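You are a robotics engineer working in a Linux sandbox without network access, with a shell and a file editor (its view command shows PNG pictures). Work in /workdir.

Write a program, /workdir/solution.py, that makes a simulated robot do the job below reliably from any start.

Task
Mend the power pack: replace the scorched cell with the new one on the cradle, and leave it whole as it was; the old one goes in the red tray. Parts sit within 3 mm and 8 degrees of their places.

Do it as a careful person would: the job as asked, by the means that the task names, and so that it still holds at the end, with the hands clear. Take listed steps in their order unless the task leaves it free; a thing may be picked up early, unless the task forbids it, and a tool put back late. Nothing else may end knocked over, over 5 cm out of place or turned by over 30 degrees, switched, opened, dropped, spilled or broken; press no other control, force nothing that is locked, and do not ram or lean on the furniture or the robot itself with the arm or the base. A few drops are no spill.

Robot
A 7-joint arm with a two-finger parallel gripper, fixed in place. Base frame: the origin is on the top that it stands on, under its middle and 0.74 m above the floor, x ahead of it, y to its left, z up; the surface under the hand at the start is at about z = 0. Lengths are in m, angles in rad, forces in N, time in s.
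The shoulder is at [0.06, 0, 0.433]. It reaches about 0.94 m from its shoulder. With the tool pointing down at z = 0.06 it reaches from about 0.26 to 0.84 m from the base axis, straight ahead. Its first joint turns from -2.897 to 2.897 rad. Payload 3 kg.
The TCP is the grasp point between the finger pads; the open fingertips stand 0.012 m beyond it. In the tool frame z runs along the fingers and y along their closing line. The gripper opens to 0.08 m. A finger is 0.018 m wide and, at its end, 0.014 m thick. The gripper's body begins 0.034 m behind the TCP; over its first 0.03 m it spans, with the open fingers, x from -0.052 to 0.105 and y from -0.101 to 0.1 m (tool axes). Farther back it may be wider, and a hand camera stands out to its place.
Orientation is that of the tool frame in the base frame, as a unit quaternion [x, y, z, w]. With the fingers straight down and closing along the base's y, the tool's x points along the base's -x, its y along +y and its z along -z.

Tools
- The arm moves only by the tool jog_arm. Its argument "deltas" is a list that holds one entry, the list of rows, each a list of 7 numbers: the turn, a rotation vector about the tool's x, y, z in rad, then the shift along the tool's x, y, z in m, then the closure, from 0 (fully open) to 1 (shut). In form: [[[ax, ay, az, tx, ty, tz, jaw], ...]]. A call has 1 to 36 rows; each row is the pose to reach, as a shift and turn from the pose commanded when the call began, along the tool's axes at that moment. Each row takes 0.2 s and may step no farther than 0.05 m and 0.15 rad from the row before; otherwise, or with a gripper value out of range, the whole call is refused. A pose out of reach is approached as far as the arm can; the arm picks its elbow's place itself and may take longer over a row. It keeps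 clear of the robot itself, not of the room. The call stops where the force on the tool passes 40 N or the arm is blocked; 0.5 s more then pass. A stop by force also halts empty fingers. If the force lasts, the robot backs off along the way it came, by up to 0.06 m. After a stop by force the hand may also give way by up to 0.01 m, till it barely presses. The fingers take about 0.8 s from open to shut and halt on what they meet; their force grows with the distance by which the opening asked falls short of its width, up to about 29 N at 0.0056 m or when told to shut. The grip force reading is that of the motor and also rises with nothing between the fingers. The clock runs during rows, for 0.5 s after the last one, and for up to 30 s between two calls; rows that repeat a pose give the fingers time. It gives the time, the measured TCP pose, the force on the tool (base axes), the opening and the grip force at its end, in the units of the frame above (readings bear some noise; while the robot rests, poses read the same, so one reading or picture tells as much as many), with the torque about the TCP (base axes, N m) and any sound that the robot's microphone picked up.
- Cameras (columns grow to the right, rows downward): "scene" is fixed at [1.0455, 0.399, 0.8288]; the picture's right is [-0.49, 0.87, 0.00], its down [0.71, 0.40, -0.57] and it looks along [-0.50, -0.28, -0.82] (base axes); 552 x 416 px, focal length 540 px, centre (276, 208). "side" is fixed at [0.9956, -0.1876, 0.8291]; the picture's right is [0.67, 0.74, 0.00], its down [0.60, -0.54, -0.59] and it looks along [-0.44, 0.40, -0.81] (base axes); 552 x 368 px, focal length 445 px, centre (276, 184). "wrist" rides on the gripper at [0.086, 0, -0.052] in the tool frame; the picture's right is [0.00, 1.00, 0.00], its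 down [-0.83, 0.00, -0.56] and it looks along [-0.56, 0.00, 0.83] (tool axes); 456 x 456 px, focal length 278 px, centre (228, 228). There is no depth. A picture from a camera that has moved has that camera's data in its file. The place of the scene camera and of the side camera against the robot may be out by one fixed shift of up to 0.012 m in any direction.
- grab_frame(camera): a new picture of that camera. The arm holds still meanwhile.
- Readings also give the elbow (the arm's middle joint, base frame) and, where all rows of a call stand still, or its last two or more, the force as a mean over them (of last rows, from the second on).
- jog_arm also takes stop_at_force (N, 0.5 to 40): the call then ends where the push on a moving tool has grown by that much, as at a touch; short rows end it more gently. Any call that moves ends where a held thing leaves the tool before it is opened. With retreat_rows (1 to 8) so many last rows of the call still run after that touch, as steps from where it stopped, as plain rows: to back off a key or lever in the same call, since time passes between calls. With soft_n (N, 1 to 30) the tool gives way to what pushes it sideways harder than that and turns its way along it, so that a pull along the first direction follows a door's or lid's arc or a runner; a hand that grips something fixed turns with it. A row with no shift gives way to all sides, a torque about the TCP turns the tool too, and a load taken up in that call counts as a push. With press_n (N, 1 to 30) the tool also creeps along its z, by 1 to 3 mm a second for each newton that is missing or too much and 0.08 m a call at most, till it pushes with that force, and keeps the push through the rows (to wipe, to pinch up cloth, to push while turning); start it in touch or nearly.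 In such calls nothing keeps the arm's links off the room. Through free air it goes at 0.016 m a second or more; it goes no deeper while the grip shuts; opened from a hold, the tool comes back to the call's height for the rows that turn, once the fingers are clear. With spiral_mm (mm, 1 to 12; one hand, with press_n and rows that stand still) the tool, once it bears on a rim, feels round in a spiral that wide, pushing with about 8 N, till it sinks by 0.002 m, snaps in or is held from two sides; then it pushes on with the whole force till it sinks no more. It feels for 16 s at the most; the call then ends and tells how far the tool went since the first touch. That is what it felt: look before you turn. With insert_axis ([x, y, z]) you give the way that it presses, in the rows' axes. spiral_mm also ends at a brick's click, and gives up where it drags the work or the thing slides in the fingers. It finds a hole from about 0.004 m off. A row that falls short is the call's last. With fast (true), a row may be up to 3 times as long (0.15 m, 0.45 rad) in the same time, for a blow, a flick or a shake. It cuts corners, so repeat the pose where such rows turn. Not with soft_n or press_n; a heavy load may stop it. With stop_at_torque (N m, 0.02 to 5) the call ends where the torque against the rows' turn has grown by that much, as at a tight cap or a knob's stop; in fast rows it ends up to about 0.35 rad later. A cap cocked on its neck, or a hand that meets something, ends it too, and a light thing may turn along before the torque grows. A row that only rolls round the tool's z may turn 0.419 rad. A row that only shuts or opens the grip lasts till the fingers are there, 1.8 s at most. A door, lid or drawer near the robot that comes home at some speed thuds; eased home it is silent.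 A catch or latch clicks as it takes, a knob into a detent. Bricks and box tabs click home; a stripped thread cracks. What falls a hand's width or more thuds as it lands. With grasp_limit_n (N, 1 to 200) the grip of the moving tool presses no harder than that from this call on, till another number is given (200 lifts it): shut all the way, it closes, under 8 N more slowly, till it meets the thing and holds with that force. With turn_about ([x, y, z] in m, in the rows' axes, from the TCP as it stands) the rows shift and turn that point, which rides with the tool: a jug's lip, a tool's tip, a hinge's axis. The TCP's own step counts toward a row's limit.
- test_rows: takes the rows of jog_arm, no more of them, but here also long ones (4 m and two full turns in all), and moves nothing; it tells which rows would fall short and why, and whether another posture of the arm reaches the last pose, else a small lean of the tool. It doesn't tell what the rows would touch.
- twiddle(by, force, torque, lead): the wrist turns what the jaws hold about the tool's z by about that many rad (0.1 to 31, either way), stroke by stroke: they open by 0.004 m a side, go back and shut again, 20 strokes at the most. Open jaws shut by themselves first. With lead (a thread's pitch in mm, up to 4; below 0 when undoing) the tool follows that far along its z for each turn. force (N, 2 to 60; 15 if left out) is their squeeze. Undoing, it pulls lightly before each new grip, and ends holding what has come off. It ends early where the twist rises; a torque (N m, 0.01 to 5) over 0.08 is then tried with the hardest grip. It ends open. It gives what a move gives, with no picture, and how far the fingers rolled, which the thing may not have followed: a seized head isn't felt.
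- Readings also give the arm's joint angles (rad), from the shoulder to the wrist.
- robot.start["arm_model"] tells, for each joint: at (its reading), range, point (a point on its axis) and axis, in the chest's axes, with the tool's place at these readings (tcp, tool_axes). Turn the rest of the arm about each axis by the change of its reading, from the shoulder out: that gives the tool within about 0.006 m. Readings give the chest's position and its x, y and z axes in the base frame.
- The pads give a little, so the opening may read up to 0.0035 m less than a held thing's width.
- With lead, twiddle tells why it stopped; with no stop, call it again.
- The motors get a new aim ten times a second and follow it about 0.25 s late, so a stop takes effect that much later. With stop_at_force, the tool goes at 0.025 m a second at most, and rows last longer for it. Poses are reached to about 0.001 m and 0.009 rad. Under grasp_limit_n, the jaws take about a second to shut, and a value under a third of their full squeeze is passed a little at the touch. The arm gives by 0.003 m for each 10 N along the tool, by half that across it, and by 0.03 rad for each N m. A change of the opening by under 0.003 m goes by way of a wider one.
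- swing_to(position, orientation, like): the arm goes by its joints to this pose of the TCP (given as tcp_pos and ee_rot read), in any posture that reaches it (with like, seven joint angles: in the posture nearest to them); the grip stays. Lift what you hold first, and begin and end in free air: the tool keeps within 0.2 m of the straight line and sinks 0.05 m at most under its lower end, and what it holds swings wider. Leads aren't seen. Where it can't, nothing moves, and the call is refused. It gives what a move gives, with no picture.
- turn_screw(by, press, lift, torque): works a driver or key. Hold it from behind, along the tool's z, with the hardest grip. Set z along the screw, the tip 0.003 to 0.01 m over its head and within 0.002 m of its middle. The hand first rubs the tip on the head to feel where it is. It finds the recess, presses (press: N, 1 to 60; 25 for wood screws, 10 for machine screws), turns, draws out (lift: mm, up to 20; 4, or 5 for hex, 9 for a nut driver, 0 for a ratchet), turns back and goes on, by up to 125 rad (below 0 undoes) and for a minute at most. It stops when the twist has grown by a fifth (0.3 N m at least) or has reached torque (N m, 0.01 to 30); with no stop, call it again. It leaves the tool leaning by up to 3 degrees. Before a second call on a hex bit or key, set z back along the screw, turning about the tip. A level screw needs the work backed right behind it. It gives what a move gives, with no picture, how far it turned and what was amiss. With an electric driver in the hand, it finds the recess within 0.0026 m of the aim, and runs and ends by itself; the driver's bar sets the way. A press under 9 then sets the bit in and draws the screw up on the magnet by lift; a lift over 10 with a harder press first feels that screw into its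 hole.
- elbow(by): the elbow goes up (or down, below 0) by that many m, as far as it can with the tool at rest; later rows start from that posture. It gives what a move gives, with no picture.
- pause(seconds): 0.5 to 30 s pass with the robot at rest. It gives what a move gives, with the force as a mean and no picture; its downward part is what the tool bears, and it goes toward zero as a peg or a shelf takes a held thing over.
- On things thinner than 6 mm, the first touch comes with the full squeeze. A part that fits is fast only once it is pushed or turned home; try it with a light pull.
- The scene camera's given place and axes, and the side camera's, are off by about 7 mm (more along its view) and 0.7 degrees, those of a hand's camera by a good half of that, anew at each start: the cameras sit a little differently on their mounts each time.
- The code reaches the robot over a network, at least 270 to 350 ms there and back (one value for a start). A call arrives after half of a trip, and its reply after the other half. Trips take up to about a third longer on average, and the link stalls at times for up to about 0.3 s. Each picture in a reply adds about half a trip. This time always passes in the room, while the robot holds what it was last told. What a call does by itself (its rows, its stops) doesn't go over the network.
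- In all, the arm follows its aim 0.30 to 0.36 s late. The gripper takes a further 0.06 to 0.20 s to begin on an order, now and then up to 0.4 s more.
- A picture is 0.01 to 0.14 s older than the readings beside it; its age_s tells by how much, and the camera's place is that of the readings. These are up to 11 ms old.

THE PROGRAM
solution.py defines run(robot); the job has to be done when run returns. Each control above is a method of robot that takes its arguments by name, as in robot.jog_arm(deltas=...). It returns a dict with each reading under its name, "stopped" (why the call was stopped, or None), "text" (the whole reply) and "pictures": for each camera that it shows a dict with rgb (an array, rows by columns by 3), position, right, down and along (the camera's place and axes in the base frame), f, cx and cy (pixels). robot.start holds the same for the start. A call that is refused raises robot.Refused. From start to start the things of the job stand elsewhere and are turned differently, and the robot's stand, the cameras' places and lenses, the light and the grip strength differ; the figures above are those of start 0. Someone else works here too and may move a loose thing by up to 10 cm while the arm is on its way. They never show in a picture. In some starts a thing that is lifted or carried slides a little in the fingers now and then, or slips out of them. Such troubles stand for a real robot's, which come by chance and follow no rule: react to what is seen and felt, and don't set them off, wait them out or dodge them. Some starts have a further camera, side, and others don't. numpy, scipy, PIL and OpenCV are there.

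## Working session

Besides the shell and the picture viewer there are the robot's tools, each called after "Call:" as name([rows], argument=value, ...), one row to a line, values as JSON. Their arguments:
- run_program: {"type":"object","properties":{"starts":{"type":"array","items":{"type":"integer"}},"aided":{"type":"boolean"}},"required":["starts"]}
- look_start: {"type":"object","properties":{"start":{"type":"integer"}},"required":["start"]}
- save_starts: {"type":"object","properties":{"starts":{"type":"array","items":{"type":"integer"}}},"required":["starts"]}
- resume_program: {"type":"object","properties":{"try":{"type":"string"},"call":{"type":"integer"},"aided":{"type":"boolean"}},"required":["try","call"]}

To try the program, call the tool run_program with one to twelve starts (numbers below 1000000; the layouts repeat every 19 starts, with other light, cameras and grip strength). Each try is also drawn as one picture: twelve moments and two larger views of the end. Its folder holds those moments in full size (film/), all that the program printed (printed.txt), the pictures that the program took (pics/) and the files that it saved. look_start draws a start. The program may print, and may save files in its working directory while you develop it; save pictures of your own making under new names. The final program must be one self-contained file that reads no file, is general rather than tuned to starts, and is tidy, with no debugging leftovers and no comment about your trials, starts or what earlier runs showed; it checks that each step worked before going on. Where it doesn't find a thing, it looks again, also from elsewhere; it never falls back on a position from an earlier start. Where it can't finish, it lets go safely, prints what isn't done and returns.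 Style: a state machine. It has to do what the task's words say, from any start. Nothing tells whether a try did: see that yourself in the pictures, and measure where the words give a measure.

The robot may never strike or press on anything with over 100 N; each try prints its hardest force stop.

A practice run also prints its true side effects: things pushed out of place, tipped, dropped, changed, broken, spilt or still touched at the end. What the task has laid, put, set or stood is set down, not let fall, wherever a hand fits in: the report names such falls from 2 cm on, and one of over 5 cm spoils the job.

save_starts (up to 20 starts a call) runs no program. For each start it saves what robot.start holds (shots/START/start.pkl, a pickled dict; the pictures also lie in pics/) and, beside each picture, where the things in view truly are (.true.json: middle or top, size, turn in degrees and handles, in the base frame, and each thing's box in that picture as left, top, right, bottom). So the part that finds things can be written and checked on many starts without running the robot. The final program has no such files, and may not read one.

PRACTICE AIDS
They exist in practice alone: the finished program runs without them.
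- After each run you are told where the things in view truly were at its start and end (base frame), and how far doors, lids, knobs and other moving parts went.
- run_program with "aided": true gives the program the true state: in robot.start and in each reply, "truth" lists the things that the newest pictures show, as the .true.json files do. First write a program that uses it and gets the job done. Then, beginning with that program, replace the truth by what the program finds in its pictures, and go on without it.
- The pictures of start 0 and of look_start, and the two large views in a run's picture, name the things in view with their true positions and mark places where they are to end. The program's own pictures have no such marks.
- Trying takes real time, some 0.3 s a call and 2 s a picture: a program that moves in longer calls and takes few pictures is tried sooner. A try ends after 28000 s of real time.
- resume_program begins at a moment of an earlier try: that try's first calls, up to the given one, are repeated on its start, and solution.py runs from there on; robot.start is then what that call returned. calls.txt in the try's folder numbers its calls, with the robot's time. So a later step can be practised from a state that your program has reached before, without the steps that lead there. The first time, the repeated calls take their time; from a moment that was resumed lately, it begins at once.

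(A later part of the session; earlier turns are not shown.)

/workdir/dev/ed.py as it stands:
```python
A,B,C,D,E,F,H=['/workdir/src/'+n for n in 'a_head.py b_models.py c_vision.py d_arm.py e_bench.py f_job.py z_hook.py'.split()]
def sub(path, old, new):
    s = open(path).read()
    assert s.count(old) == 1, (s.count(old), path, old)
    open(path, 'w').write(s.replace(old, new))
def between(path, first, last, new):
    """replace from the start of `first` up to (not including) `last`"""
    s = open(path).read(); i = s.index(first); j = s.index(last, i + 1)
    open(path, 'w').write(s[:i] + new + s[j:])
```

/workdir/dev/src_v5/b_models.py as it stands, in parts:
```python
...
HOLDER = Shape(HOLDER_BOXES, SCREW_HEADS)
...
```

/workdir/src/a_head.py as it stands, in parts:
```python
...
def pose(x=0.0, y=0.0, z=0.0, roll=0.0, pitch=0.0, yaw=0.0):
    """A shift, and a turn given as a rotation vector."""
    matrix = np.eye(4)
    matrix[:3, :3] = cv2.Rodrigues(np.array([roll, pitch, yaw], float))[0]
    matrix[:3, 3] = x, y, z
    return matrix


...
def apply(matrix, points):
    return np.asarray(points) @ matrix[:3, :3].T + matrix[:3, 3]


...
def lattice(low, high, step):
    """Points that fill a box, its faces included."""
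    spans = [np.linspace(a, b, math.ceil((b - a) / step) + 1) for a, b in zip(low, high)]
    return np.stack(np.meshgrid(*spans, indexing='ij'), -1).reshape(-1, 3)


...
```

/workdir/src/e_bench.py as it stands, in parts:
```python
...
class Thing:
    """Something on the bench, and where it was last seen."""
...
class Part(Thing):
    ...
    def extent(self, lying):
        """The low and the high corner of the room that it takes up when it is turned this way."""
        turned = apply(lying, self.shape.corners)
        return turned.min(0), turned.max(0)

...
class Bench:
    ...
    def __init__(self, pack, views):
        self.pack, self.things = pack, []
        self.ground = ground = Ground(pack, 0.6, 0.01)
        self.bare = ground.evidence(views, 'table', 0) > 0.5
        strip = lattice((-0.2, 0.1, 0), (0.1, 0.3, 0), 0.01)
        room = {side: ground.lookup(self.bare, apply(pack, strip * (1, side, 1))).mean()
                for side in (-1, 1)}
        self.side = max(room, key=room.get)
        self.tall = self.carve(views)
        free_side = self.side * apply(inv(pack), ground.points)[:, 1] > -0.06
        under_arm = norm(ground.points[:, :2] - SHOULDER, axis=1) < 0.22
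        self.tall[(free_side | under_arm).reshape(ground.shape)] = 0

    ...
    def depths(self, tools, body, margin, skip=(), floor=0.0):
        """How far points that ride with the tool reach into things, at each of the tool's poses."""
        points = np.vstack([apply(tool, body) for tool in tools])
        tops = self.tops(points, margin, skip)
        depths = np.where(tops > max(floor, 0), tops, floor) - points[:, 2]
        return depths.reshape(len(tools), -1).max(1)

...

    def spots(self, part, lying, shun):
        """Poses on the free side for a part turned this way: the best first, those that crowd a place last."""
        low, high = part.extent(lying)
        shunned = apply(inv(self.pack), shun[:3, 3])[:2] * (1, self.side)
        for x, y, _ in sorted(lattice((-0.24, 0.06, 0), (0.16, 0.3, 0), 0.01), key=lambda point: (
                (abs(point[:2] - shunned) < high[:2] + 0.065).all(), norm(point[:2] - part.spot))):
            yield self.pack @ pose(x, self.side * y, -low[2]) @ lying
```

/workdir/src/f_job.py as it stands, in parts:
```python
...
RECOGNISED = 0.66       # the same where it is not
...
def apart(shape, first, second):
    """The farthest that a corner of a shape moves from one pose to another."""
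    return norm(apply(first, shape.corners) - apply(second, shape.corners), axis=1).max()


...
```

```bash
cd /workdir; sed -n 1,345p src/f_job.py
```

```text
# --------------------------------------------------------------------------------------------- job

BAY_PLACES = (-0.1065, -0.0355, 0.0355, 0.1065)
POCKET = pose(z=0.0095)     # the board's place on the retainer

# What tells a bar's top from its hollow underside: white lettering on the cover, no shadow on the retainer.
# Seen at least this steeply, such a percentile of these points is brighter than the threshold.
Top = namedtuple('Top', 'steepness percentile points threshold')
TOPS = {'cover': Top(0.25, 97, lattice((-0.045, -0.013, 0.017), (0.045, 0.013, 0.017), 0.002), -1.05),
        'retainer': Top(0.5, 15, np.vstack([lattice((x, -0.008, 0.0045), (x + 0.064, 0.008, 0.0045), 0.004)
                                            for x in (-0.13, 0.066)]), -0.29)}

MOST_STATES, MOST_SETBACKS = 400, 25
FOUND = 0.55            # the share of a part's edges that a picture has to show where it is expected
RECOGNISED = 0.66       # the same where it is not

Grip = namedtuple('Grip', 'cost rank face opening tool held')


def overhead(place, height, turn=0.0, back=0.0):
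    """A tool pose that has the camera look down on a place from the robot's side, turned by so much."""
    spot = pose(*place[:2, 3], height, yaw=azimuth(place) + math.pi + turn) @ pose(back)
    return within_reach(spot @ DOWN @ pose(pitch=0.3) @ pose(*-HAND_CAMERA[:3, 3]))


def apart(shape, first, second):
    """The farthest that a corner of a shape moves from one pose to another."""
    return norm(apply(first, shape.corners) - apply(second, shape.corners), axis=1).max()


def share_of(views, material, points):
    """How much these points in the room look like a material."""
    values = np.concatenate([view.read(view.likeness(material), points) for view in views])
    return np.nansum(values) / max(np.isfinite(values).sum(), 1)


def red_end_first(views, place):
    """A cell's pose, turned end for end if its red band lies behind."""
    band = lattice((0.023, -0.003, 0.008), (0.029, 0.003, 0.008), 0.002)
    return max((place, place @ HALF_TURN), key=lambda way: share_of(views, 'red', apply(way, band)))


def top_misplaced(views, top, place):
    """Whether a bar at this pose would have its top where the views show its hollow."""
    votes = 0
    for view, side in itertools.product(views, (1, -1)):
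        eye = (inv(place) @ view.eye)[:3, 3]
        light = view.read(view.tone[..., 0], apply(place, side * top.points))
        if side * eye[2] - top.points[0, 2] > top.steepness * norm(eye) and np.isfinite(light).mean() > 0.4:
            votes += side * np.sign(np.nanpercentile(light, top.percentile) - top.threshold)
    return votes < 0


def squared(held):
    """The pose that a thing takes between flat pads: centred, and with its y along their closing line."""
    across = held[:3, 1] * np.sign(held[1, 1])
    result = pose(0, 0, 0, *np.cross(across, (0, 1, 0))) @ held
    result[:3, 3] = held[:3, 3] * (1, 0, 1)
    return result


class Job:
    """The state machine. Each state is a method that returns the next state."""

    def __init__(self, robot):
        self.robot, self.arm = robot, Arm(robot)
        self.bench = self.part = self.goal = None
        self.plan = []
        self.setbacks = self.misses = self.searches = 0

    def run(self):
        state = self.survey
        for _ in range(MOST_STATES):
            try:
                state = state()
            except (Trouble, self.robot.Refused) as trouble:
                print(f'Setback: {trouble}.')
                self.setbacks += 1
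                state = self.recover if self.setbacks < MOST_SETBACKS else self.give_up
            except Failure as failure:
                print(f'Stopping: {failure}.')
                state = self.give_up
            if state in (None, self.give_up):
                break
        if state:
            self.give_up()

    # ---- helpers

    def load(self):
        return self.part if self.part and self.part.held is not None else None

    def go(self, goal, roughly=False):
        """Take the hand, and its load, to the goal or as near over it as is free."""
        arm, bench, load = self.arm, self.bench, self.load()
        arm.untwist(bench.pack @ pose(0, bench.side * 0.15))
        arm.travel(bench.route(arm.aim, bench.cleared(goal, arm.opening, load), arm.opening, load), roughly)

    def look_from(self, tool):
        self.go(tool, roughly=True)
        return self.arm.look()

    def look_round(self, place, height):
        """Three views of a place, from different sides."""
        if not self.load():
            self.arm.opening = FULL_OPENING
        return [self.look_from(overhead(place, height, turn, 0.45 * height)) for turn in (0.8, -0.3, -1.4)]

    def look_over(self, part, grip):
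        """A view from just over a grip that shows the part's near end well."""
        self.arm.opening = FULL_OPENING
        return self.look_from(raised(grip, 0.07) @ pose(max(part.shape.high[0] - 0.06, 0)))

    def blockers(self, part):
        return [(thing.shape, thing.place) for thing in self.bench.things
                if thing not in (part, self.bays, self.tray) and thing.place is not None]

    def twins(self, part):
        """Where the other things of the part's shape lie."""
        others = [other.place for other, _ in self.plan if other is not part and other.place is not None
                  and (other.kind is part.kind or other.is_cell and part.is_cell)]
        if part.is_cell:
            bays = [self.bench.pack @ pose(x, 0, 0.024) for x in BAY_PLACES]
            others += [bay for bay in bays if norm((bay - part.seat)[:3, 3]) > 0.01]
        return others

    def in_twin(self, part, points):
        """Which points lie in another thing of the part's shape."""
        inside = np.zeros(len(points), bool)
        for twin in self.twins(part):
            inside |= (abs(apply(inv(twin), points)) < part.shape.high + 0.004).all(1)
        return inside

    def in_tray(self, place):
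        return (abs(apply(inv(self.tray.place), place[:3, 3])) < (0.065, 0.055, 0.018)).all()

    def ahead(self, part):
        """The heading of a part's seat in the pack: none or half a turn."""
        return math.pi * (part.seat[:3, 0] @ self.bench.pack[:3, 0] < 0)

    def grips(self, part, place, lying):
        """The ways to grip a part that lies so. Their rank is that of the face they can lay it on."""
        crosswise = part in self.clips and max(lying[2, 2], abs(lying[2, 1])) > 0.5
        faces = [lying, pose(yaw=math.pi / 2) @ lying] if crosswise else [lying]
        for face, turn, pitch in itertools.product(faces, (0, math.pi), (0, -0.15, 0.15, -0.3, 0.3, 0.5, *LEANS)):
            frame, (low, high) = place @ inv(face), part.extent(face)
            rise = (part.kind.rise + 0.003 * abs(pitch) if face[2, 2] > 0.5 else
                    max(low[2] + 0.016, high[2] - (0.005 if part.is_bar else 0.011)))
            lean = pose(yaw=turn) @ DOWN @ pose(pitch=pitch)
            rank, span = part.laying(inv(lean) @ face)[0], part.span(face)
            cost = (3 * abs(pitch) + 8 * rank + 0.2 * (turn != self.ahead(part))
                    + 4 * (face is not lying and face[2, 2] > 0.5))
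            shifts = np.arange(-6, 7) * 0.018 if high[0] > 0.1 else np.arange(-2, 3) * high[0] / 4
            rolls = (0, -0.15, 0.15) if part.is_cell else (0, -bank(frame)) if tilt(frame) > 0.1 else (0,)
            for shift, roll, room in itertools.product(shifts, rolls, (ROOM, 0.008)):
                yield Grip(cost + 25 * abs(shift) + 2 * abs(roll) + (room < 0.01), rank, face, span + room,
                           frame @ pose(shift, 0, rise, roll=roll) @ lean, inv(pose(shift, 0, rise) @ lean) @ face)

    def suits_seat(self, part, held, spare=0.0):
        """Whether a part that is held so can go straight into its seat, with some travel to spare."""
        tool = part.seat @ inv(held)
        return (tool[2, 2] < -math.cos(0.17) and abs(held[1, 1]) > 0.9
                and abs(held[0, 3]) < (0.045 if part.is_bar else 0.012) - spare
                and self.arm.reaches(raised(tool, -spare)))

    def choose_grip(self, part):
        """The best grip that has room and is in reach; None if other things leave no room for one."""
        bench, grips = self.bench, []
        ways = list(self.grips(part, part.place, part.face))
        for opening in {grip.opening for grip in ways}:
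            group = [grip for grip in ways if grip.opening == opening]
            tools, hand = [grip.tool for grip in group], hand_points(opening)
            doubts = np.maximum(bench.depths(tools, hand, 0, bench.things), 0) * (part.at != 'seat')
            depths = bench.depths(tools, hand, 0.002, [part, self.bays]) * (part.at != 'seat')
            for grip, doubt, depth in zip(group, doubts, depths):
                failures = sum(norm(vector(inv(tried) @ grip.tool) * (10, 10, 10, 1, 1, 1)) < 0.1
                               for tried in (part.place @ inv(held) for held in part.poor_holds))
                if depth < doubt + 0.001:
                    grips.append(grip._replace(cost=grip.cost + 100 * min(doubt, 0.05) + 2 * failures))
        grips.sort(key=lambda grip: grip.cost)
        direct = (grip for grip in grips if self.goal == 'seat' and grip.cost < grips[0].cost + 3
                  and self.suits_seat(part, grip.held, 0.005))
        return next((grip for grip in itertools.chain(direct, grips)
                     if self.arm.reaches(raised(grip.tool, 0.025), grip.tool)), None)

    def has_room(self, part, spot):
        """Whether the hand can let go of its part at this spot, and then grip it again or set it upright."""
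        hand = hand_points(max(part.width, part.kind.width) + ROOM)

        def fits(tool):
            return wrist_allows(tool) and self.bench.depths([tool], hand, 0.006, [part], -1)[0] < 0

        if not (self.bench.is_free(part, spot, 0.012) and fits(spot @ inv(part.held))):
            return False
        if spot[2, 2] > 0.5:
            return fits(spot @ pose(z=part.kind.rise, yaw=self.ahead(part)) @ DOWN)
        if part.is_bar:
            return bool(self.bench.rolls(part, spot, 0.012))
        rank, face, _ = part.laying(part.held)
        return any(grip.rank < rank and grip.opening > part.width + 0.01 and slack(grip.tool) > 0.01 and fits(grip.tool)
                   for grip in self.grips(part, part.resting(spot @ inv(face), face), face))

    def table_spot(self, part):
        """A free pose on the table for the held part that the arm reaches, away from the new cell."""
        lying, shun = part.laying(part.held)[2], self.bench.pack if part is self.new else self.new.place
        for turn in self.ahead(part) + np.array([0, -0.5, 0.5, 1]) * math.pi:
            spots = (spot for spot in self.bench.spots(part, pose(yaw=turn) @ lying, shun)
                     if self.has_room(part, spot))
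            for spot in itertools.islice(spots, 0, 120, 8):
                tool = spot @ inv(part.held)
                if self.arm.reaches(raised(tool, 0.03), tool):
                    return spot
        raise Failure(f'there is no room on the table for the {part.name}')

    def tray_spot(self, part):
        """A pose in the tray for the held cell that the arm reaches."""
        inward = pose(*self.tray.place[:3, 3], yaw=azimuth(self.tray.place) + math.pi)
        ahead = HALF_TURN if part.held[0, 0] < 0 else UPRIGHT
        for shift, lean in ((0, 0), (0.012, 0), (0.022, 0), (0.02, 0.15), (0.02, 0.3), (0.02, 0.5)):
            spot = inward @ pose(shift, 0, 0.013 + 0.03 * lean, pitch=lean) @ ahead
            tool = spot @ inv(part.held)
            if self.arm.reaches(raised(tool, 0.03), raised(tool, -0.006)):
                return spot
        raise Failure('the tray is out of reach')

    def find_tray(self, views, around):
        ground = Ground(around, 0.5, 0.004)
        score, place = ground.rectangles(ground.evidence(views, 'red', 0.015),
                                         ground.evidence(views, 'table', 0), (0.14, 0.12), 0.01)[0]
        if score > 0.25:
            self.tray.place = place

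    def possible_fit(self, views, guess, spread, axes=None):
        """A fit of the part whose support is cut by as much of it as would lie inside other things."""
        part, blockers = self.part, self.blockers(self.part)
        fit = align(views, part.shape, guess, spread, blockers, axes)
        body = apply(fit.pose, part.shape.edges['point'] if fit.pose[2, 2] > 0.7 else part.points())
        buried = [body[:, 2] < -0.002, *(other.buries(apply(inv(where), body), 0.002) for other, where in blockers)]
        twin = self.in_twin(part, fit.pose[None, :3, 3])[0]
        return fit._replace(support=fit.support - np.any(buried, 0).mean() - twin)

    def best_fit(self, views, lead):
        """The likeliest fit of the part near a lead, and the face that it then lies on."""
        bench, part, ranking = self.bench, self.part, []
        spread = (0.02, 0.015, 0.01, 0 if part.is_cell else 0.25, 0.15, 0.3)
        for face, lying in part.ways_to_lie():
            guess = part.resting(lead, lying)
            guess = raised(guess, min(np.median(bench.tops(apply(guess, part.points()), 0, [part])), 0.04))
            fit = self.possible_fit(views, guess, spread, level(guess @ inv(face)))
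            body = apply(fit.pose, part.points())
            afloat = ramp(body[:, 2].min() - bench.tops(body, 0.003, [part]).max(), 0.0025, 0.0075)
            unturned = fit.pose[:3, 2] @ part.place[:3, 2] > 0.7
            inverted = part.name in TOPS and top_misplaced(views, TOPS[part.name], fit.pose)
            ranking.append((fit.support - 0.2 * afloat + 0.03 * unturned - 0.1 * inverted, fit, face))
        _, fit, face = max(ranking, key=lambda entry: entry[0])
        return (self.refit_bar(views, fit, face) if part.is_bar else fit), face

    def refit_bar(self, views, fit, face):
        """A bar's long edges tell little of how far it has slid along them, or of whether it lies flat."""
        slides = [self.possible_fit(views, fit.pose @ pose(x), (0.015, 0.002, 0.002, 0.03, 0.02, 0.02))
                  for x in np.linspace(-0.1, 0.1, 9)]
        fit = max(fit, *slides, key=lambda slid: slid.support - 0.3 * norm((slid.pose - fit.pose)[:3, 3]))
        part, frame = self.part, level(fit.pose @ inv(face))
        flats = [self.possible_fit(views, flat, (0.004, 0.005, 0, 0, 0, 0.02), frame)
                 for flat in (part.resting(frame, face), at_height(frame, part.seat[2, 3] + 0.001) @ face)
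                 if apart(part.shape, flat, fit.pose) < 0.012]
        return max([fit, *flats], key=lambda other: other.support + 0.04 * (other is not fit))

    def check_hold(self):
        """See how the part sits between the fingers."""
        arm, part = self.arm, self.part
        view = arm.look()
        if abs(arm.width - part.width) > 0.003:
            raise Trouble(f'the {part.name} is not in the fingers')
        along = 0.006 if part is not self.cover else 0      # the cover's ends are out of sight
        fit = align([view], part.shape, arm.tool @ part.held, (along, 0.0005, 0.01, 0.003, 0.2, 0.003),
                    self.blockers(part), arm.tool @ pose(*part.held[:3, 3]))
        if fit.support > FOUND:
            part.held = inv(arm.tool) @ fit.pose
        part.place = arm.tool @ part.held
        return view

    def check_board(self, views):
        """See whether the board still rides in its pocket on the retainer."""
        board, retainer = self.board, self.retainer
        pocket = retainer.place @ POCKET
        if board.place is None:
            fit = align(views, BOARD, pocket, (0.004, 0.003, 0.001, 0, 0, 0.04))
            if fit.support < FOUND or apart(BOARD, fit.pose, pocket) > 0.003:
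                board.place, board.at, board.leads = pocket, None, [pocket]
        retainer.shape = RETAINER if board.place is None else BARE_RETAINER

    def let_go(self):
        arm, part = self.arm, self.part
        part.place, part.held = arm.tool @ part.held, None
        arm.set_fingers(part.width + ROOM)
        arm.rise(0.04)

    # ---- states

    def survey(self):
        """Find the pack, and map the table round it from above."""
        arm = self.arm
        views = [View(picture, Camera()) for name, picture in self.robot.start['pictures'].items()
                 if name != 'wrist']
        ground = Ground(pose(*SHOULDER), 0.8, 0.005)
        seen = views + [arm.first_view]
        pack = ground.rectangles(ground.evidence(seen, 'black', 0.035), ground.evidence(seen, 'table', 0),
                                 (0.31, 0.045), 0.035)[0][1]
        if pack[:2, 0] @ (SHOULDER - pack[:2, 3]) < 0:
            pack = pack @ HALF_TURN
        arm.opening, above = FULL_OPENING, []
        for x, y in ((0.15, -0.17), (-0.05, -0.17), (-0.05, 0.24), (0.15, 0.22)):
            arm.untwist(pack)
            high = at_height(arm.aim, max(arm.aim[2, 3], 0.39))
            arm.travel(line(arm.aim, high) + line(high, overhead(pack @ pose(x, y), 0.47)), roughly=True)
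            above.append(arm.look(relearn=not above))
        fit = align(above, CLOSED_PACK, pack, (0.03, 0.03, 0, 0, 0, 0.07))
        self.bench = Bench(fit.pose, above + views)
        self.overview = above
        return self.calibrate

    def calibrate(self):
        """Learn the pack's exact pose and the hand camera's seat on its mount from close views."""
        camera, bench = self.arm.camera, self.bench
        across = bench.side * 1.3
        views = [self.look_from(bench.pack @ pose(x, bench.side * y, z, yaw=turn) @ DOWN)
                 for x, y, z, turn in ((0.05, 0, 0.25, 0), (0.08, 0.03, 0.15, across),
                                       (-0.1, 0.03, 0.15, across), (-0.17, 0, 0.11, 0), (0.105, 0, 0.11, 0))]
        fits = []
        for depth in (0, -0.008, 0.008):
            fit, camera.mount = Fit(bench.pack, 0, None), pose(z=depth)
            for shift, turn in ((0.008, 0.015), (0.002, 0.005)):
                fit = align(views, CLOSED_PACK, fit.pose, (shift, shift, 0, 0, 0, turn, *[shift] * 3, *[turn] * 3))
                camera.mount = camera.mount @ fit.mount
            fits.append(fit._replace(mount=camera.mount))
        bench.pack, support, camera.mount = max(fits, key=lambda fit: fit.support)
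        if support < RECOGNISED:
            raise Trouble('the pack is not where it seemed to be')
        return self.take_stock

    def take_stock(self):
        """List the parts and their goals, and find the new cell and the tray."""
```

```bash
cd /workdir; sed -n 346,700p src/f_job.py
```

```text
        bench, pack = self.bench, self.bench.pack
        self.old, self.new = Part('scorched cell', None, (-0.2, 0.1)), Part('new cell', None, (-0.2, 0.1), 'aside')
        self.retainer = Part('retainer', pack @ pose(z=0.0315), (-0.01, 0.082))
        self.board = Part('board', self.retainer.seat @ POCKET, (-0.2, 0.16))
        self.clips = [Part('clip', pack @ pose(x, 0, 0.0265), (x / 2, 0.14)) for x in (0.1065, -0.1065)]
        self.cover = Part('cover', pack @ pose(z=0.032), (-0.02, 0.22))
        self.board.place = None         # it rides on the retainer, whose shape includes it
        self.plan = [(self.old, 'tray')]
        self.plan += [(part, 'seat') for part in (self.new, self.retainer, self.board, *self.clips, self.cover)]
        self.bays, self.tray = Thing('cells', BAYS, pack), Thing('tray', TRAY)
        bench.things = [Thing('stand', STAND, np.eye(4)), Thing('holder', HOLDER, pack), self.bays, self.tray,
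                        *(part for part, _ in self.plan)]
        self.find_tray(self.overview, pack)
        if self.tray.place is None:
            raise Trouble('the tray is nowhere to be seen')
        ground = Ground(pack, 0.5, 0.004)
        spots = ground.rectangles(ground.evidence(self.overview, 'purple', 0.012),
                                  ground.evidence(self.overview, 'table', 0), (0.052, 0.014), 0.016, 2)
        self.new.leads = [raised(spot, 0.009) for _, spot in spots]
        self.new.place = self.new.leads[0]
        return self.next_step

    def next_step(self):
        """Take up the first part that is not at its goal, after all that belongs over it is out of the way."""
        waiting = [index for index, (part, goal) in enumerate(self.plan) if part.at != goal]
        if not waiting:
            return self.finish
        over = [part for part, _ in self.plan[waiting[0] + 1:]
                if part.at != 'aside' and part.place is not None]
        self.part, self.goal = (over[-1], 'aside') if over else self.plan[waiting[0]]
        self.searches = 0
        if self.part.seat is None:
            return self.inspect_cells if self.part is self.old else self.read_polarity
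        return self.identify if self.part.leads else self.locate

    def inspect_cells(self):
        """The scorched cell is the one that has lost its purple."""
        pack = self.bench.pack
        views = [self.look_from(pack @ pose(x, 0, 0.14) @ DOWN) for x in (0.08, -0.06)]
        top = lattice((-0.018, -0.003, 0.032), (0.018, 0.003, 0.032), 0.002)
        shares = sorted((share_of(views, 'purple', apply(pack @ pose(x), top)), x) for x in BAY_PLACES)
        if shares[0][0] > 0.7 * shares[1][0]:
            raise Trouble('no one cell stands out as scorched')
        self.old.seat = self.old.place = red_end_first(views, pack @ pose(shares[0][1], 0, 0.024))
        return self.next_step

    def read_polarity(self):
        """The new cell's red end goes to the red plus mark in the empty bay."""
        bay = self.old.seat
        view = self.look_from(self.bench.pack @ pose((inv(self.bench.pack) @ bay)[0, 3], 0, 0.1) @ DOWN)
        mark = lattice((0.015, -0.005, -0.0085), (0.024, 0.005, -0.0085), 0.001)
        shares = [share_of([view], 'red', apply(way, mark)) for way in (bay, bay @ HALF_TURN)]
        self.new.seat = (bay @ HALF_TURN if shares[1] > shares[0] + 0.2 else bay) @ pose(0.0008)
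        return self.next_step

    def locate(self):
        """Look at the part from just over its grip."""
        part, grip = self.part, self.choose_grip(self.part)
        if grip is None:
            return self.nudge
        view = self.look_over(part, grip.tool)
        fit = align([view], part.shape, part.place, (0.006, 0.006, 0, 0, 0, 0.05), self.blockers(part),
                    level(part.place @ inv(part.face)))
        if fit.support < FOUND:
            return self.search
        part.place = fit.pose
        fallen = part.is_bar and part.face[2, 2] < 0.5 and tilt(part.place @ inv(part.face)) < 0.01
        return self.tip if fallen and self.bench.rolls(part, part.place, 0.004) else self.grasp

    def nudge(self):
        """Draw the part into the open, with the shut fingertips on its top. A loose board may go along."""
        arm, bench, part = self.arm, self.bench, self.part
        loose = [part, self.board] if part is self.retainer and self.board.place is not None else [part]
        frame, body = level(part.place @ inv(part.face)), apply(part.place, part.points())
        top, hand = body[:, 2].max(), hand_points(part.width + 0.008)
        touches = [at_height(frame, top + 0.012) @ pose(yaw=turn * math.pi / 2) @ DOWN for turn in range(4)]
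        touches = [touch for touch in touches if arm.reaches(touch)]
        grips = [grip.tool for grip in self.grips(part, part.resting(frame, part.face), part.face)
                 if grip.face is part.face and grip.opening < part.width + 0.01 and tilt(grip.tool) < 0.01]
        passable = max(top / 3, min(bench.tops(body, -0.001, loose).max(), top - 0.005))
        for shift in sorted(lattice((-0.08, -0.08, 0), (0.08, 0.08, 0), 0.01), key=norm)[1:] if touches else ():
            way = (body + share * shift for share in np.linspace(0.2, 1, 5))
            tools = [tool for tool in (pose(*shift) @ grip for grip in grips) if slack(tool) > 0.02]
            if (tools and not any(bench.tops(points, -0.001, loose).max() > passable for points in way)
                    and bench.depths(tools, hand, 0.01, loose).min() < 0):
                break
        else:
            raise Failure(f'the fingers can neither get round the {part.name} nor move it')
        touch = touches[bench.depths(touches, hand_points(0), 0.002, [part]).argmin()]
        arm.opening = 0.0
        self.go(touch)
        if not arm.feel(at_height(touch, frame[2, 3] + 0.01), 2) or arm.tool[2, 3] > touch[2, 3] + 0.008:
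            raise Trouble(f'the {part.name} is not under the fingers')
        arm.follow(line(arm.aim, pose(*shift) @ arm.aim, 0.004), press_n=3, stop_at_force=15)
        part.place = pose(*shift) @ part.place
        for thing in loose:
            thing.at, thing.leads = None, [thing.place @ inv(thing.face)]
        raise Trouble(f'the {part.name} lay too close to something')

    def grasp(self):
        arm, bench, part = self.arm, self.bench, self.part
        choice = self.choose_grip(part)
        if choice is None:
            return self.nudge
        part.face, arm.opening, grip = choice.face, choice.opening, choice.tool
        part.poor_holds.append(inv(grip) @ part.place)
        bench.admit(grip, arm.opening)
        self.go(grip)
        arm.settle(within_reach(at_height(grip, arm.aim[2, 3])), 0.0012)
        if arm.feel(grip, 6) and arm.tool[2, 3] > grip[2, 3] + 0.003:
            raise Trouble(f'the fingers met something over the {part.name}')
        arm.settle(grip, 0.001, 2)
        arm.set_fingers(0.0)
        if abs(arm.width - part.width) > 0.002:
            arm.set_fingers(choice.opening)
            raise Trouble(f'the fingers did not close on the {part.name}')
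        frame = part.place @ inv(part.face)
        if part.is_bar and tilt(frame) > 0.15:      # it may be pinched by its edges
            self.goal, self.misses = 'aside', self.misses + 1
        part.held = squared(inv(arm.tool) @ frame) @ part.face
        part.at, part.poor_holds = None, part.poor_holds[:-1]
        return self.lift

    def lift(self):
        arm, part = self.arm, self.part
        top = self.bench.cleared(arm.aim, arm.width, part)
        if part.kind.snaps and arm.follow(line(arm.aim, raised(arm.aim, 0.006), 0.003)):
            raise Trouble(f'the {part.name} does not come off')
        arm.travel(line(arm.aim, top, 0.02), roughly=True)
        self.check_hold()
        return self.carry

    def carry(self):
        """Take the part to just over its goal; or to the table, if it has to be gripped afresh for that."""
        part = self.part
        if self.goal == 'seat' and not self.suits_seat(part, part.held):
            part.poor_holds.append(part.held)
            self.goal = 'aside'
            raise Trouble(f'the {part.name} needs a better grip')
        self.target = (part.seat if self.goal == 'seat' else
                       self.table_spot(part) if self.goal == 'aside' else self.tray_spot(part))
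        tool = self.target @ inv(part.held)
        self.bench.admit(tool, part.width + ROOM)
        self.go(tool)
        return self.insert if self.goal == 'seat' else self.set_down

    def set_down(self):
        """Lower the part until the table or the tray bears it."""
        arm, part = self.arm, self.part
        view = self.check_hold()
        floor = apply(at_height(level(self.target), 0.004), lattice((-0.035, -0.03, 0), (0.035, 0.03, 0), 0.005))
        if self.goal == 'tray' and share_of([view], 'red', floor) < 0.5:
            return self.seek_tray
        tool = self.target @ inv(part.held)
        if not arm.feel(raised(tool, 0.005), 3):
            arm.feel(raised(tool, -0.012), 3, 0.002)
        if arm.tool[2, 3] > tool[2, 3] + 0.008:
            arm.rise(0.02)
            if self.goal == 'tray':
                return self.seek_tray
            self.bench.things.append(Thing('obstacle', part.shape, self.target))
            raise Trouble(f'something lies under the {part.name}')
        self.let_go()
        if part.is_cell or self.target[2, 2] < 0.999 or self.misses:
            part.leads = [part.place]
        else:
            part.place, part.face = at_height(level(part.place), self.target[2, 3]), UPRIGHT
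        part.at = 'aside'
        return self.next_step

    def tip(self):
        """Roll a bar that has fallen over on to its next face."""
        arm, part = self.arm, self.part
        way, tipped = self.bench.rolls(part, part.place, 0.004)[0]
        arm.opening = part.kind.width + ROOM
        self.go(way[0])
        arm.feel(raised(way[0], 0.004), 6)
        arm.settle(raised(way[0], 0.004), 0.0005)
        arm.feel(raised(way[0], -0.002), 3, 0.001)
        depth = np.clip(way[0][2, 3] - arm.tool[2, 3] + 0.001, 0, 0.0025)
        arm.follow([raised(tool, -depth) for tool in way], stop_at_force=15)
        part.place, part.leads = tipped, [tipped]
        raise Trouble(f'the {part.name} had fallen over')

    def seek_tray(self):
        """The tray has been moved: find it again."""
        self.find_tray(self.look_round(self.tray.place, 0.32), self.tray.place)
        raise Trouble('the tray was not under the hand')

    def insert(self):
        """Lower the part into its seat, squaring it up at each stage."""
        arm, part, retainer = self.arm, self.part, self.retainer
        view, aside = self.check_hold(), 0.0
        if part in self.clips:      # its legs have to pass the retainer, wherever that lies
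            fit = align([view], retainer.shape, retainer.place, (0.002, 0.003, 0.002, 0.3, 0, 0.01),
                        self.blockers(retainer))
            top = inv(part.seat) @ fit.pose @ pose(z=0.004)
            aside = top[1, 3] - top[0, 3] * top[1, 0] / top[0, 0]
            if fit.support < FOUND or abs(aside) > 0.003 or tilt(top) > 0.2:
                retainer.at, retainer.leads, self.goal = None, [retainer.place], 'aside'
                raise Trouble('the retainer has shifted')
        tool, start = part.seat @ inv(part.held), arm.aim[2, 3]
        arm.sounds = ''
        for height in part.kind.stages:
            stage = part.seat @ pose(0, aside * (height > 0.01), height) @ inv(part.held)
            if arm.feel(stage, 4):
                break
            arm.settle(stage, 0.0005)
        else:
            arm.feel(raised(tool, -0.004), 8)
        if 'snap' in arm.sounds if part.kind.snaps else arm.tool[2, 3] < tool[2, 3] + 0.004:
            self.let_go()
            return self.verify
        arm.travel(line(arm.aim, at_height(tool, start + 0.004), 0.02))
        self.misses += 1
        if self.misses % 3 == 0:
            self.goal = 'aside'
        raise Trouble(f'the {part.name} did not go in')

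    def verify(self):
        """See that the part lies in its seat."""
        part = self.part
        view = self.look_over(part, at_height(level(self.arm.aim), part.seat[2, 3] + part.kind.rise) @ DOWN)
        fit = align([view], part.shape, part.seat, (0.003, 0.003, 0.002, 0, 0.01, 0.02), self.blockers(part))
        if fit.support < FOUND or apart(part.shape, fit.pose, part.seat) > 0.006:
            raise Trouble(f'the {part.name} is not in its seat')
        part.place, part.at, self.misses = at_height(level(fit.pose), part.seat[2, 3]), 'seat', 0
        if part is self.board:
            part.place = None
        if part in (self.board, self.retainer):
            self.board.seat = self.retainer.place @ POCKET
            self.check_board([view])
        return self.next_step

    def recover(self):
        """Go on with the part if it is still held; if not, back away and look for it."""
        arm, part = self.arm, self.part
        if part is None:
            return self.survey
        if self.load():
            if abs(arm.width - part.width) < 0.003:
                return self.lift
            part.place, part.held = arm.tool @ part.held, None
        elif part.place is not None and not part.leads:
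            part.leads = [part.place @ inv(part.face)]
        if arm.width > 0.004:
            arm.set_fingers(min(max(arm.width + 0.008, arm.opening), FULL_OPENING))
        arm.rise(0.04)
        if part.place is None or part.seat is None:
            return self.next_step
        return self.identify if part.leads else self.search

    def search(self):
        """Look round the part's last known place for what may be it, from higher up each time."""
        bench, part = self.bench, self.part
        self.searches += 1
        if self.searches > 1 and part is self.board and self.retainer.at != 'seat':
            part.place = None           # it may lie under the retainer; it is missed again when that has moved
            return self.next_step
        if self.searches > 4:
            raise Failure(f'the {part.name} is nowhere to be seen')
        height = 0.18 + 0.06 * self.searches
        last = part.resting(part.place @ inv(part.face), UPRIGHT)
        part.place, part.face, part.at = last, UPRIGHT, None
        views = self.look_round(last, height)
        ground = Ground(last, height + part.shape.high[0], 0.003)
        free = (bench.tops(ground.points, 0.004, [part]) == 0) & bench.ground.lookup(bench.bare, ground.points)
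        unknown = ~self.in_twin(part, ground.points + (0, 0, 0.02))
        spots = [(0.2, last), (0.15, part.seat @ pose(0, bench.side * 0.028)), (0.15, part.seat)]
        for trust, inside in (
                (1.0, ground.covered(views, 19 if part in self.clips else 3) * free.reshape(ground.shape)),
                (0.5, ground.evidence(views, part.kind.material, 0.02) * unknown.reshape(ground.shape))):
            spots += [(trust * score / (1 + 4 * norm((spot - last)[:2, 3])), spot) for score, spot
                      in ground.rectangles(inside, 1 - inside, 2 * part.shape.high[:2], 0.01, 3) if score > 0.1]
        for _, spot in sorted(spots, key=lambda entry: -entry[0]):
            if all(norm((spot - lead)[:2, 3]) > 0.015 for lead in part.leads):
                part.leads.append(spot)
        return self.identify

    def identify(self):
        """Look closely at the likeliest lead, and try the part there in each way that it can lie."""
        part = self.part
        if part is self.retainer:
            part.shape = BARE_RETAINER
        lead = part.leads[0]
        for _ in range(2):
            views = self.look_round(lead, 0.15 + 0.6 * part.shape.high[0])
            fit, face = self.best_fit(views, lead)
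            if fit.support < RECOGNISED or norm((fit.pose - lead)[:2, 3]) < 0.03:
                break
            lead = fit.pose
        part.leads.pop(0)
        if fit.support < RECOGNISED:
            return self.identify if part.leads else self.search
        frame, resting = fit.pose @ inv(face), -part.extent(face)[0][2]
        if part.is_cell:
            frame = level(frame) @ pose(pitch=-math.asin(frame[2, 0]))
        elif fit.pose[:3, 0] @ part.place[:3, 0] < 0:       # its ends look alike: take the smaller turn
            frame, face = frame @ HALF_TURN, HALF_TURN @ face @ HALF_TURN
        if apart(part.shape, frame, at_height(level(frame), resting)) < 0.004:
            frame = at_height(level(frame), resting)
        part.place, part.face, part.leads, self.searches = frame @ face, face, [], 0
        if part is self.retainer:
            self.check_board(views)
        if part is self.old and self.in_tray(part.place):
            part.at = 'tray'
        if part is self.board and part.place[2, 3] < 0.009:     # on the table it is over nothing
            part.at = 'aside'
        return self.next_step

    def finish(self):
        self.arm.rise(0.06)
        print('The pack is mended.')

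    def give_up(self):
        """Set down what is held, back away, and say what is left to do."""
        arm, self.goal = self.arm, 'aside'
        mishaps = (Trouble, Failure, self.robot.Refused)
        with contextlib.suppress(*mishaps):
            if self.load():
                self.lift()()
        with contextlib.suppress(*mishaps):
            if self.load():
                arm.feel(at_height(arm.aim, 0.01), 3)
            arm.set_fingers(min(arm.width + ROOM, FULL_OPENING))
            arm.rise(0.08)
        left = [f'the {part.name} is not in its {goal}' for part, goal in self.plan if part.at != goal]
        print(f'Not done: {"; ".join(left) or "the pack is untouched"}.')


def run(robot):
    Job(robot).run()
```

```bash
cd /workdir; cat src/z_hook.py; ls runs | tail -3; ls runs/046* | head -30
```

```text
# ---- DEV HOOK
import pickle as _pickle, time as _time, traceback as _tb
_L = dict(truth=[], t=0, n=0, calls=0, log=[], job=None, state='')
_T0 = _time.time()
_out = open('log.txt', 'w'); _print = print; _SB = {}
def print(*a):
    t = ' '.join(map(str, a)); _out.write(t + '\n'); _out.flush()
    if t.startswith('Setback'):
        _SB[t[9:-1]] = _SB.get(t[9:-1], 0) + 1
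    elif t.startswith('END'): _print(t, '; '.join(f'{n}x {k}' for k, n in _SB.items()).replace('the ', ''))
    elif t.startswith('NOTE') and 'lies' in t: _print(f"{_L['t']:.0f} " + _re.sub(r' \[.*', '', t[5:]))
    elif t.startswith('Traceback'): _print(t[-350:])
    elif t.startswith(('Stopping', 'The pack', 'NOTE')): _print(f"{_L['t']:.0f} {t}"[:1500])
    elif t.startswith('Not done'): _print('Not done')
def _mm(v, n=1): return ' '.join(f'{x*1000:.{n}f}' for x in v)
_NAMES = {'cover': 'battery cover', 'clip': 'steel clip', 'retainer': 'cell retainer', 'scorched cell': 'scorched cell', 'new cell': 'cell', 'board': 'circuit board'}
def _true(name, near):
    c = [t for t in _L['truth'] if 'centre' in t and (t['name'] == _NAMES.get(name, name) or name == 'board' and 'board' in t['name'] and 'clip' not in t['name'])]
    return min(c, key=lambda t: norm(np.array(t['centre']) - near[:3, 3])) if c else None
def _off():
    a = _L['job'].arm
    return np.mean(a.offsets, 0)
def _cmp(name, place):
    t = _true(name, place)
    if t is None: return ''
    T = pose(*np.array(t['centre']) + _off(), yaw=math.radians(t['yaw']))
    d = inv(level(place)) @ T
    return f"true-est[{_mm(d[:3,3])} yaw {math.degrees(wrap(heading(d))):.1f} tilt {t['tilt']}]"
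def _pk(place):
    j = _L['job']
    if j.bench is None: return ''
    v = vector(inv(j.bench.pack) @ place)
    return f'({_mm(v[:3])} | {_mm(v[3:], 0)})'
class _Robot:
    def __init__(s, r): s.r = r; s.start = r.start; s.Refused = r.Refused
    def __getattr__(s, k):
        f = getattr(s.r, k)
        def call(**kw):
            if _time.time() - _T0 > 2200 or _L["calls"] > 800: raise RuntimeError('dev limit')
            o = f(**kw); _L['calls'] += k != 'test_rows'
            if 'truth' in o: _L['truth'] = o['truth']
            _L['t'] = o.get('time', _L['t'])
            if k in ('jog_arm', 'swing_to') and (max(abs(o['joint angles'][2]), abs(o['joint angles'][4])) > 1.1 or k == 'swing_to'): print('      q', k, np.round(o['joint angles'], 2).tolist(), 'elbow', np.round(o['elbow'], 2).tolist())
            if k == 'test_rows': print('      test_rows short', o.get('would fall short'))
            if k == 'grab_frame':
                _L['n'] += 1
                j = _L['job']
                _L['log'].append(dict(n=_L['n'], call=_L['calls'], state=_L['state'], part=j.part and j.part.name, truth=o.get('truth'), width=j.arm.width, camera=kw['camera'], tcp=j.arm.reading))
            if o.get('stopped') and 'changed by as much' not in o['stopped']: print(f"      STOP call {_L['calls']} t {_L['t']}: {o['stopped'][:100]} w {o['width']}")
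            if k == 'jog_arm' and 'short' in o['text']: print('      SHORT', _pk(_L['job'].arm.aim), o['tcp_pos'], np.round(o['joint angles'], 2).tolist(), o['text'][:250].replace('\n', ' '))
            if o.get('heard'): print('      heard', o['heard'])
            return o
        return call
_align = align
def align(views, shape, guess, spread, blockers=(), axes=None):
    t0 = _time.process_time(); f = _align(views, shape, guess, spread, blockers, axes); j = _L['job']
    name = 'retainer' if shape in (RETAINER, BARE_RETAINER) else j.part.name if j.part else 'cover'
    if _L['state'] != 'identify' or f.support > 0.6:
        print(f"      fit#{_L['n']} {f.support:.2f} moved[{_mm(vector(inv(guess) @ f.pose))}] {_pk(f.pose)} {_cmp(name, f.pose)}" + (f' mount {_mm(vector(j.arm.camera.mount @ f.mount))}' if len(spread) > 6 else ''))
    return f
def _wrap_state(name):
    f = getattr(Job, name)
    def g(self):
        _L['state'] = name
        if name not in ('next_step',): print(f"{_L['t']:6.1f} c{_L['calls']} {name} {self.part.name if self.part else ''} {self.goal or ''}")
        if name == 'search': print('      last', _pk(self.part.place))
        sr = self.searches; r = f(self)
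        if name == 'search': print('      leads', *map(_pk, self.part.leads))
        if name == 'identify' and sr and r.__name__ == 'next_step':
            t = _true(self.part.name, self.part.place)
            if t: print('NOTE', self.part.name, 'lies', _pk(pose(*t['centre'], yaw=math.radians(t['yaw']))), 'tilt', t['tilt'], t['foot_top_z'], '->', r.__name__, _cmp(self.part.name, self.part.place))
        if name == 'take_stock':
            print('      side', self.bench.side, 'cell', _pk(self.new.place), _cmp('new cell', self.new.place), 'tray', _pk(self.tray.place))
        if name == 'grasp' and self.part.held is not None: print('      held', _mm(vector(DOWN @ self.part.held)), 'w', self.arm.width)
        return r
    g.__name__ = name
    setattr(Job, name, g)
_src = [n for n in vars(Job) if callable(getattr(Job, n))]
for _n in _src[_src.index('survey'):]:
    if getattr(Job, _n).__code__.co_argcount == 1 : _wrap_state(_n)
_feel = Arm.feel
def _feel2(self, goal, force, *a):
    r = _feel(self, goal, force, *a)
    if r: print(f"      touch {force} at {_mm((inv(level(goal)) @ self.tool)[:3, 3])} from goal")
    return r
Arm.feel = _feel2
import os as _os, re as _re
_START = int(_re.search(r'start(\d+)', _os.getcwd()).group(1))
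class _P(_pickle.Pickler):
    def persistent_id(self, o): return _CONST.get(id(o))
class _U(_pickle.Unpickler):
    def persistent_load(self, k): return _BYNAME[k]
def _consts():
    d = {k: v for k, v in globals().items() if k.isupper() and isinstance(v, (Shape, np.ndarray))}
    d.update({'K' + k: v for k, v in KINDS.items()}); return d
_BYNAME = _consts(); _CONST = {id(v): k for k, v in _BYNAME.items()}
def _flat(o, seen):
    if id(o) in _CONST: return ('C', _CONST[id(o)])
    if isinstance(o, (Job, Arm, Bench, Thing, Camera, Ground)):
        if id(o) not in seen:
            seen[id(o)] = None
            seen[id(o)] = (type(o).__name__, {k: _flat(v, seen) for k, v in vars(o).items() if k not in ('robot', 'first_view', 'overview')})
        return ('O', id(o))
    if isinstance(o, (list, tuple)): return ('L' if isinstance(o, list) else 'T', [_flat(v, seen) for v in o])
    return ('V', o)
def _save(j, name):
    seen = {}; top = _flat(j, seen); _pickle.dump((top, seen), open(name, 'wb'))
def _load(name, r):
    top, seen = _pickle.load(open(name, 'rb')); objs = {k: object.__new__(globals()[v[0]]) for k, v in seen.items()}
    def un(t):
        k, v = t
        return _BYNAME[v] if k == 'C' else objs[v] if k == 'O' else v if k == 'V' else [un(x) for x in v] if k == 'L' else tuple(un(x) for x in v)
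    for k, (_, d) in seen.items(): vars(objs[k]).update({a: un(b) for a, b in d.items()})
    j = un(top); j.robot = j.arm.robot = r; return j
def run(robot):
    r = _Robot(robot); _L['truth'] = robot.start.get('truth', [])
    if 'arm_model' not in r.start: r.start['arm_model'] = _pickle.load(open('/workdir/shots/0/start.pkl', 'rb'))['arm_model']
    if 'pictures' not in r.start or 'wrist' not in r.start['pictures']: r.start['pictures'] = robot.grab_frame(camera='wrist')['pictures']
    j = Job.__new__(Job); _L['job'] = j; j.__init__(r)
    try:
        exec(open('/workdir/dev/inject.py').read(), globals())
        _main(j, r)
    except Exception: print(_tb.format_exc())
    print('END t', _L['t'], 'calls', _L['calls'], 'pics', _L['n'], 'setbacks', j.setbacks)
    _pickle.dump(dict(log=_L['log'], pack=j.bench and j.bench.pack, mount=j.arm.camera.mount, offset=_off(), tall=j.bench and j.bench.tall, bare=j.bench and j.bench.bare, frame=j.bench and j.bench.ground.frame), open('log.pkl', 'wb'))
046_start115
046_start116
046_start118
runs/046_start100:
calls.txt
film
film.png
log.pkl
log.txt
pics
printed.txt
solution.py

runs/046_start101:
calls.txt
film
film.png
log.pkl
log.txt
pics
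printed.txt
solution.py

runs/046_start102:
calls.txt
film
film.png
log.pkl
log.txt
pics
printed.txt
solution.py
```

```bash
cd /workdir; cp -r src dev/src_v6; cd dev; cat > p1.py <<'EOF'
from ed import *
sub(F, """        for depth in (0, -0.008, 0.008):
""", """        for depth in np.linspace(-0.004, 0.004, 9):
""")
sub(F, """        bench.pack, support, camera.mount = max(fits, key=lambda fit: fit.support)
        if support < RECOGNISED:
""", """        good = [fit for fit in fits if fit.support > max(other.support for other in fits) - 0.015]
        bench.pack, support, camera.mount = min(
            good, key=lambda fit: sum(apart(HOLDER, fit.pose, other.pose) for other in good))
        if support < RECOGNISED:
""")
sub(F, """            depths = bench.depths(tools, hand, 0.002, [part, self.bays]) * (part.at != 'seat')
""", """            depths = bench.depths(tools, hand, 0.002, [part, part.is_cell and self.bays]) * (part.at != 'seat')
""")
sub(F, "other.support + 0.04 * (other is not fit)", "other.support + 0.1 * (other is not fit)")
# shunned places
sub(E, """        self.pack, self.things = pack, []
""", """        self.pack, self.things = pack, []
        self.doubtful = []          # places on the table where something unseen may lie
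""")
between(E, "    def spots(self, part, lying, shun):", "            yield self.pack @ pose(x, self.side * y, -low[2])", '''    def spots(self, part, lying, shun):
        """Poses on the free side for a part turned this way: the best first, those near shunned places last."""
        low, high = part.extent(lying)
        shunned = apply(inv(self.pack), [place[:3, 3] for place in (shun, *self.doubtful)])[:, :2] * (1, self.side)
        for x, y, _ in sorted(lattice((-0.24, 0.06, 0), (0.16, 0.3, 0), 0.01), key=lambda point: (
                (abs(point[:2] - shunned) < high[:2] + 0.065).all(1).sum(), norm(point[:2] - part.spot))):
''')
sub(F, """            self.bench.things.append(Thing('obstacle', part.shape, self.target))
""", """            self.bench.doubtful.append(self.target)
""")
sub(F, """            part.place = None           # it may lie under the retainer; it is missed again when that has moved
""", """            part.place = None           # it may lie under the retainer; it is missed again when that has moved
            bench.doubtful.append(self.retainer.place)
""")
EOF
python3 p1.py; cd ..; for s in 100 101 114 104 108 103; do echo "== $s"; grep -E "NOTE|Setback|Stopping" runs/046_start$s/log.txt | cut -c1-150 | head -9; done
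```

```text
== 100
NOTE inject ('retainer', 'seat', -0.022)
Setback: the part left the fingers.
NOTE retainer lies (0.6 -15.6 29.0 | 0 0 1) tilt 56 [0.016, 0.043] -> next_step true-est[0.2 -1.5 -0.5 yaw 0.1 tilt 56]
NOTE board lies (3.5 -60.9 5.0 | 0 0 123) tilt 0 [0.0, 0.01] -> next_step true-est[1.8 -0.5 -0.0 yaw 0.5 tilt 0]
Setback: the fingers met something over the retainer.
Setback: the fingers met something over the retainer.
Setback: the fingers met something over the retainer.
Setback: the fingers met something over the retainer.
Setback: the fingers met something over the retainer.
== 101
Setback: the cover is not in the fingers.
Setback: the part left the fingers.
Setback: the clip is not in the fingers.
Setback: the part left the fingers.
NOTE inject ('retainer', 'aside', -0.022)
Setback: the part left the fingers.
NOTE retainer lies (-0.6 -17.4 29.0 | 0 0 0) tilt 56 [0.016, 0.043] -> next_step true-est[0.1 -0.8 -1.6 yaw -0.0 tilt 56]
NOTE board lies (5.1 -105.1 5.0 | 0 0 157) tilt 180 [0.0, 0.01] -> next_step true-est[-0.0 0.4 -0.1 yaw 0.3 tilt 180]
Setback: the fingers met something over the retainer.
== 114
Setback: the new cell needs a better grip.
NOTE inject ('retainer', 'seat', -0.028)
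Setback: the part left the fingers.
NOTE retainer lies (-5.7 -26.8 24.0 | 0 0 1) tilt 32 [0.012, 0.035] -> next_step true-est[-0.5 -1.4 0.6 yaw 0.1 tilt 32]
Setback: the fingers met something over the retainer.
Setback: the fingers met something over the retainer.
Setback: the fingers met something over the retainer.
Setback: the fingers met something over the retainer.
Setback: the fingers met something over the retainer.
== 104
Setback: the fingers did not close on the new cell.
NOTE new cell lies (165.0 -183.2 9.0 | 0 0 2881) tilt 173 [-0.001, 0.019] -> next_step true-est[-0.7 -0.3 -0.5 yaw -0.4 tilt 173]
Setback: the new cell needs a better grip.
NOTE inject ('retainer', 'seat', -0.034)
Setback: the part left the fingers.
NOTE retainer lies (-45.8 -70.2 9.0 | 0 0 -16) tilt 161 [0.0, 0.019] -> next_step true-est[-0.3 -0.1 -4.2 yaw -0.1 tilt 161]
NOTE board lies (-47.2 -91.5 6.0 | 0 0 -139) tilt 175 [-0.003, 0.015] -> next_step true-est[-0.5 -0.1 -0.5 yaw 0.0 tilt 175]
Setback: the fingers met something over the retainer.
Setback: the fingers met something over the retainer.
== 108
Setback: the new cell did not go in.
NOTE inject ('retainer', 'seat', -0.046)
Setback: the part left the fingers.
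NOTE retainer lies (-31.1 -67.0 6.0 | 0 0 -17) tilt 180 [0.0, 0.013] -> next_step true-est[-0.8 -0.2 -2.0 yaw 0.3 tilt 180]
NOTE board lies (-45.9 -100.2 5.0 | 0 0 18) tilt 180 [0.0, 0.01] -> next_step true-est[0.1 -0.3 0.0 yaw -0.0 tilt 180]
Setback: the retainer lay too close to something.
Setback: the fingers met something over the retainer.
Setback: the fingers met something over the retainer.
Setback: the retainer needs a better grip.
== 103
Setback: the part left the fingers.
NOTE cover lies (-5.8 -60.9 17.0 | 0 0 1) tilt 0 [0.0, 0.034] -> next_step true-est[-0.4 -0.8 -0.2 yaw -0.1 tilt 0]
Setback: the cover lay too close to something.
NOTE inject ('retainer', 'aside', -0.028)
Setback: the part left the fingers.
NOTE retainer lies (-22.7 -86.3 11.0 | 0 0 -17) tilt 152 [-0.001, 0.022] -> next_step true-est[1.2 -1.0 -4.1 yaw 0.3 tilt 152]
NOTE board lies (-23.4 -101.2 5.0 | 0 0 -17) tilt 180 [0.0, 0.01] -> next_step true-est[-0.6 -0.4 -0.2 yaw 0.6 tilt 180]
Setback: the fingers did not close on the retainer.
Setback: the fingers met something over the retainer.
```

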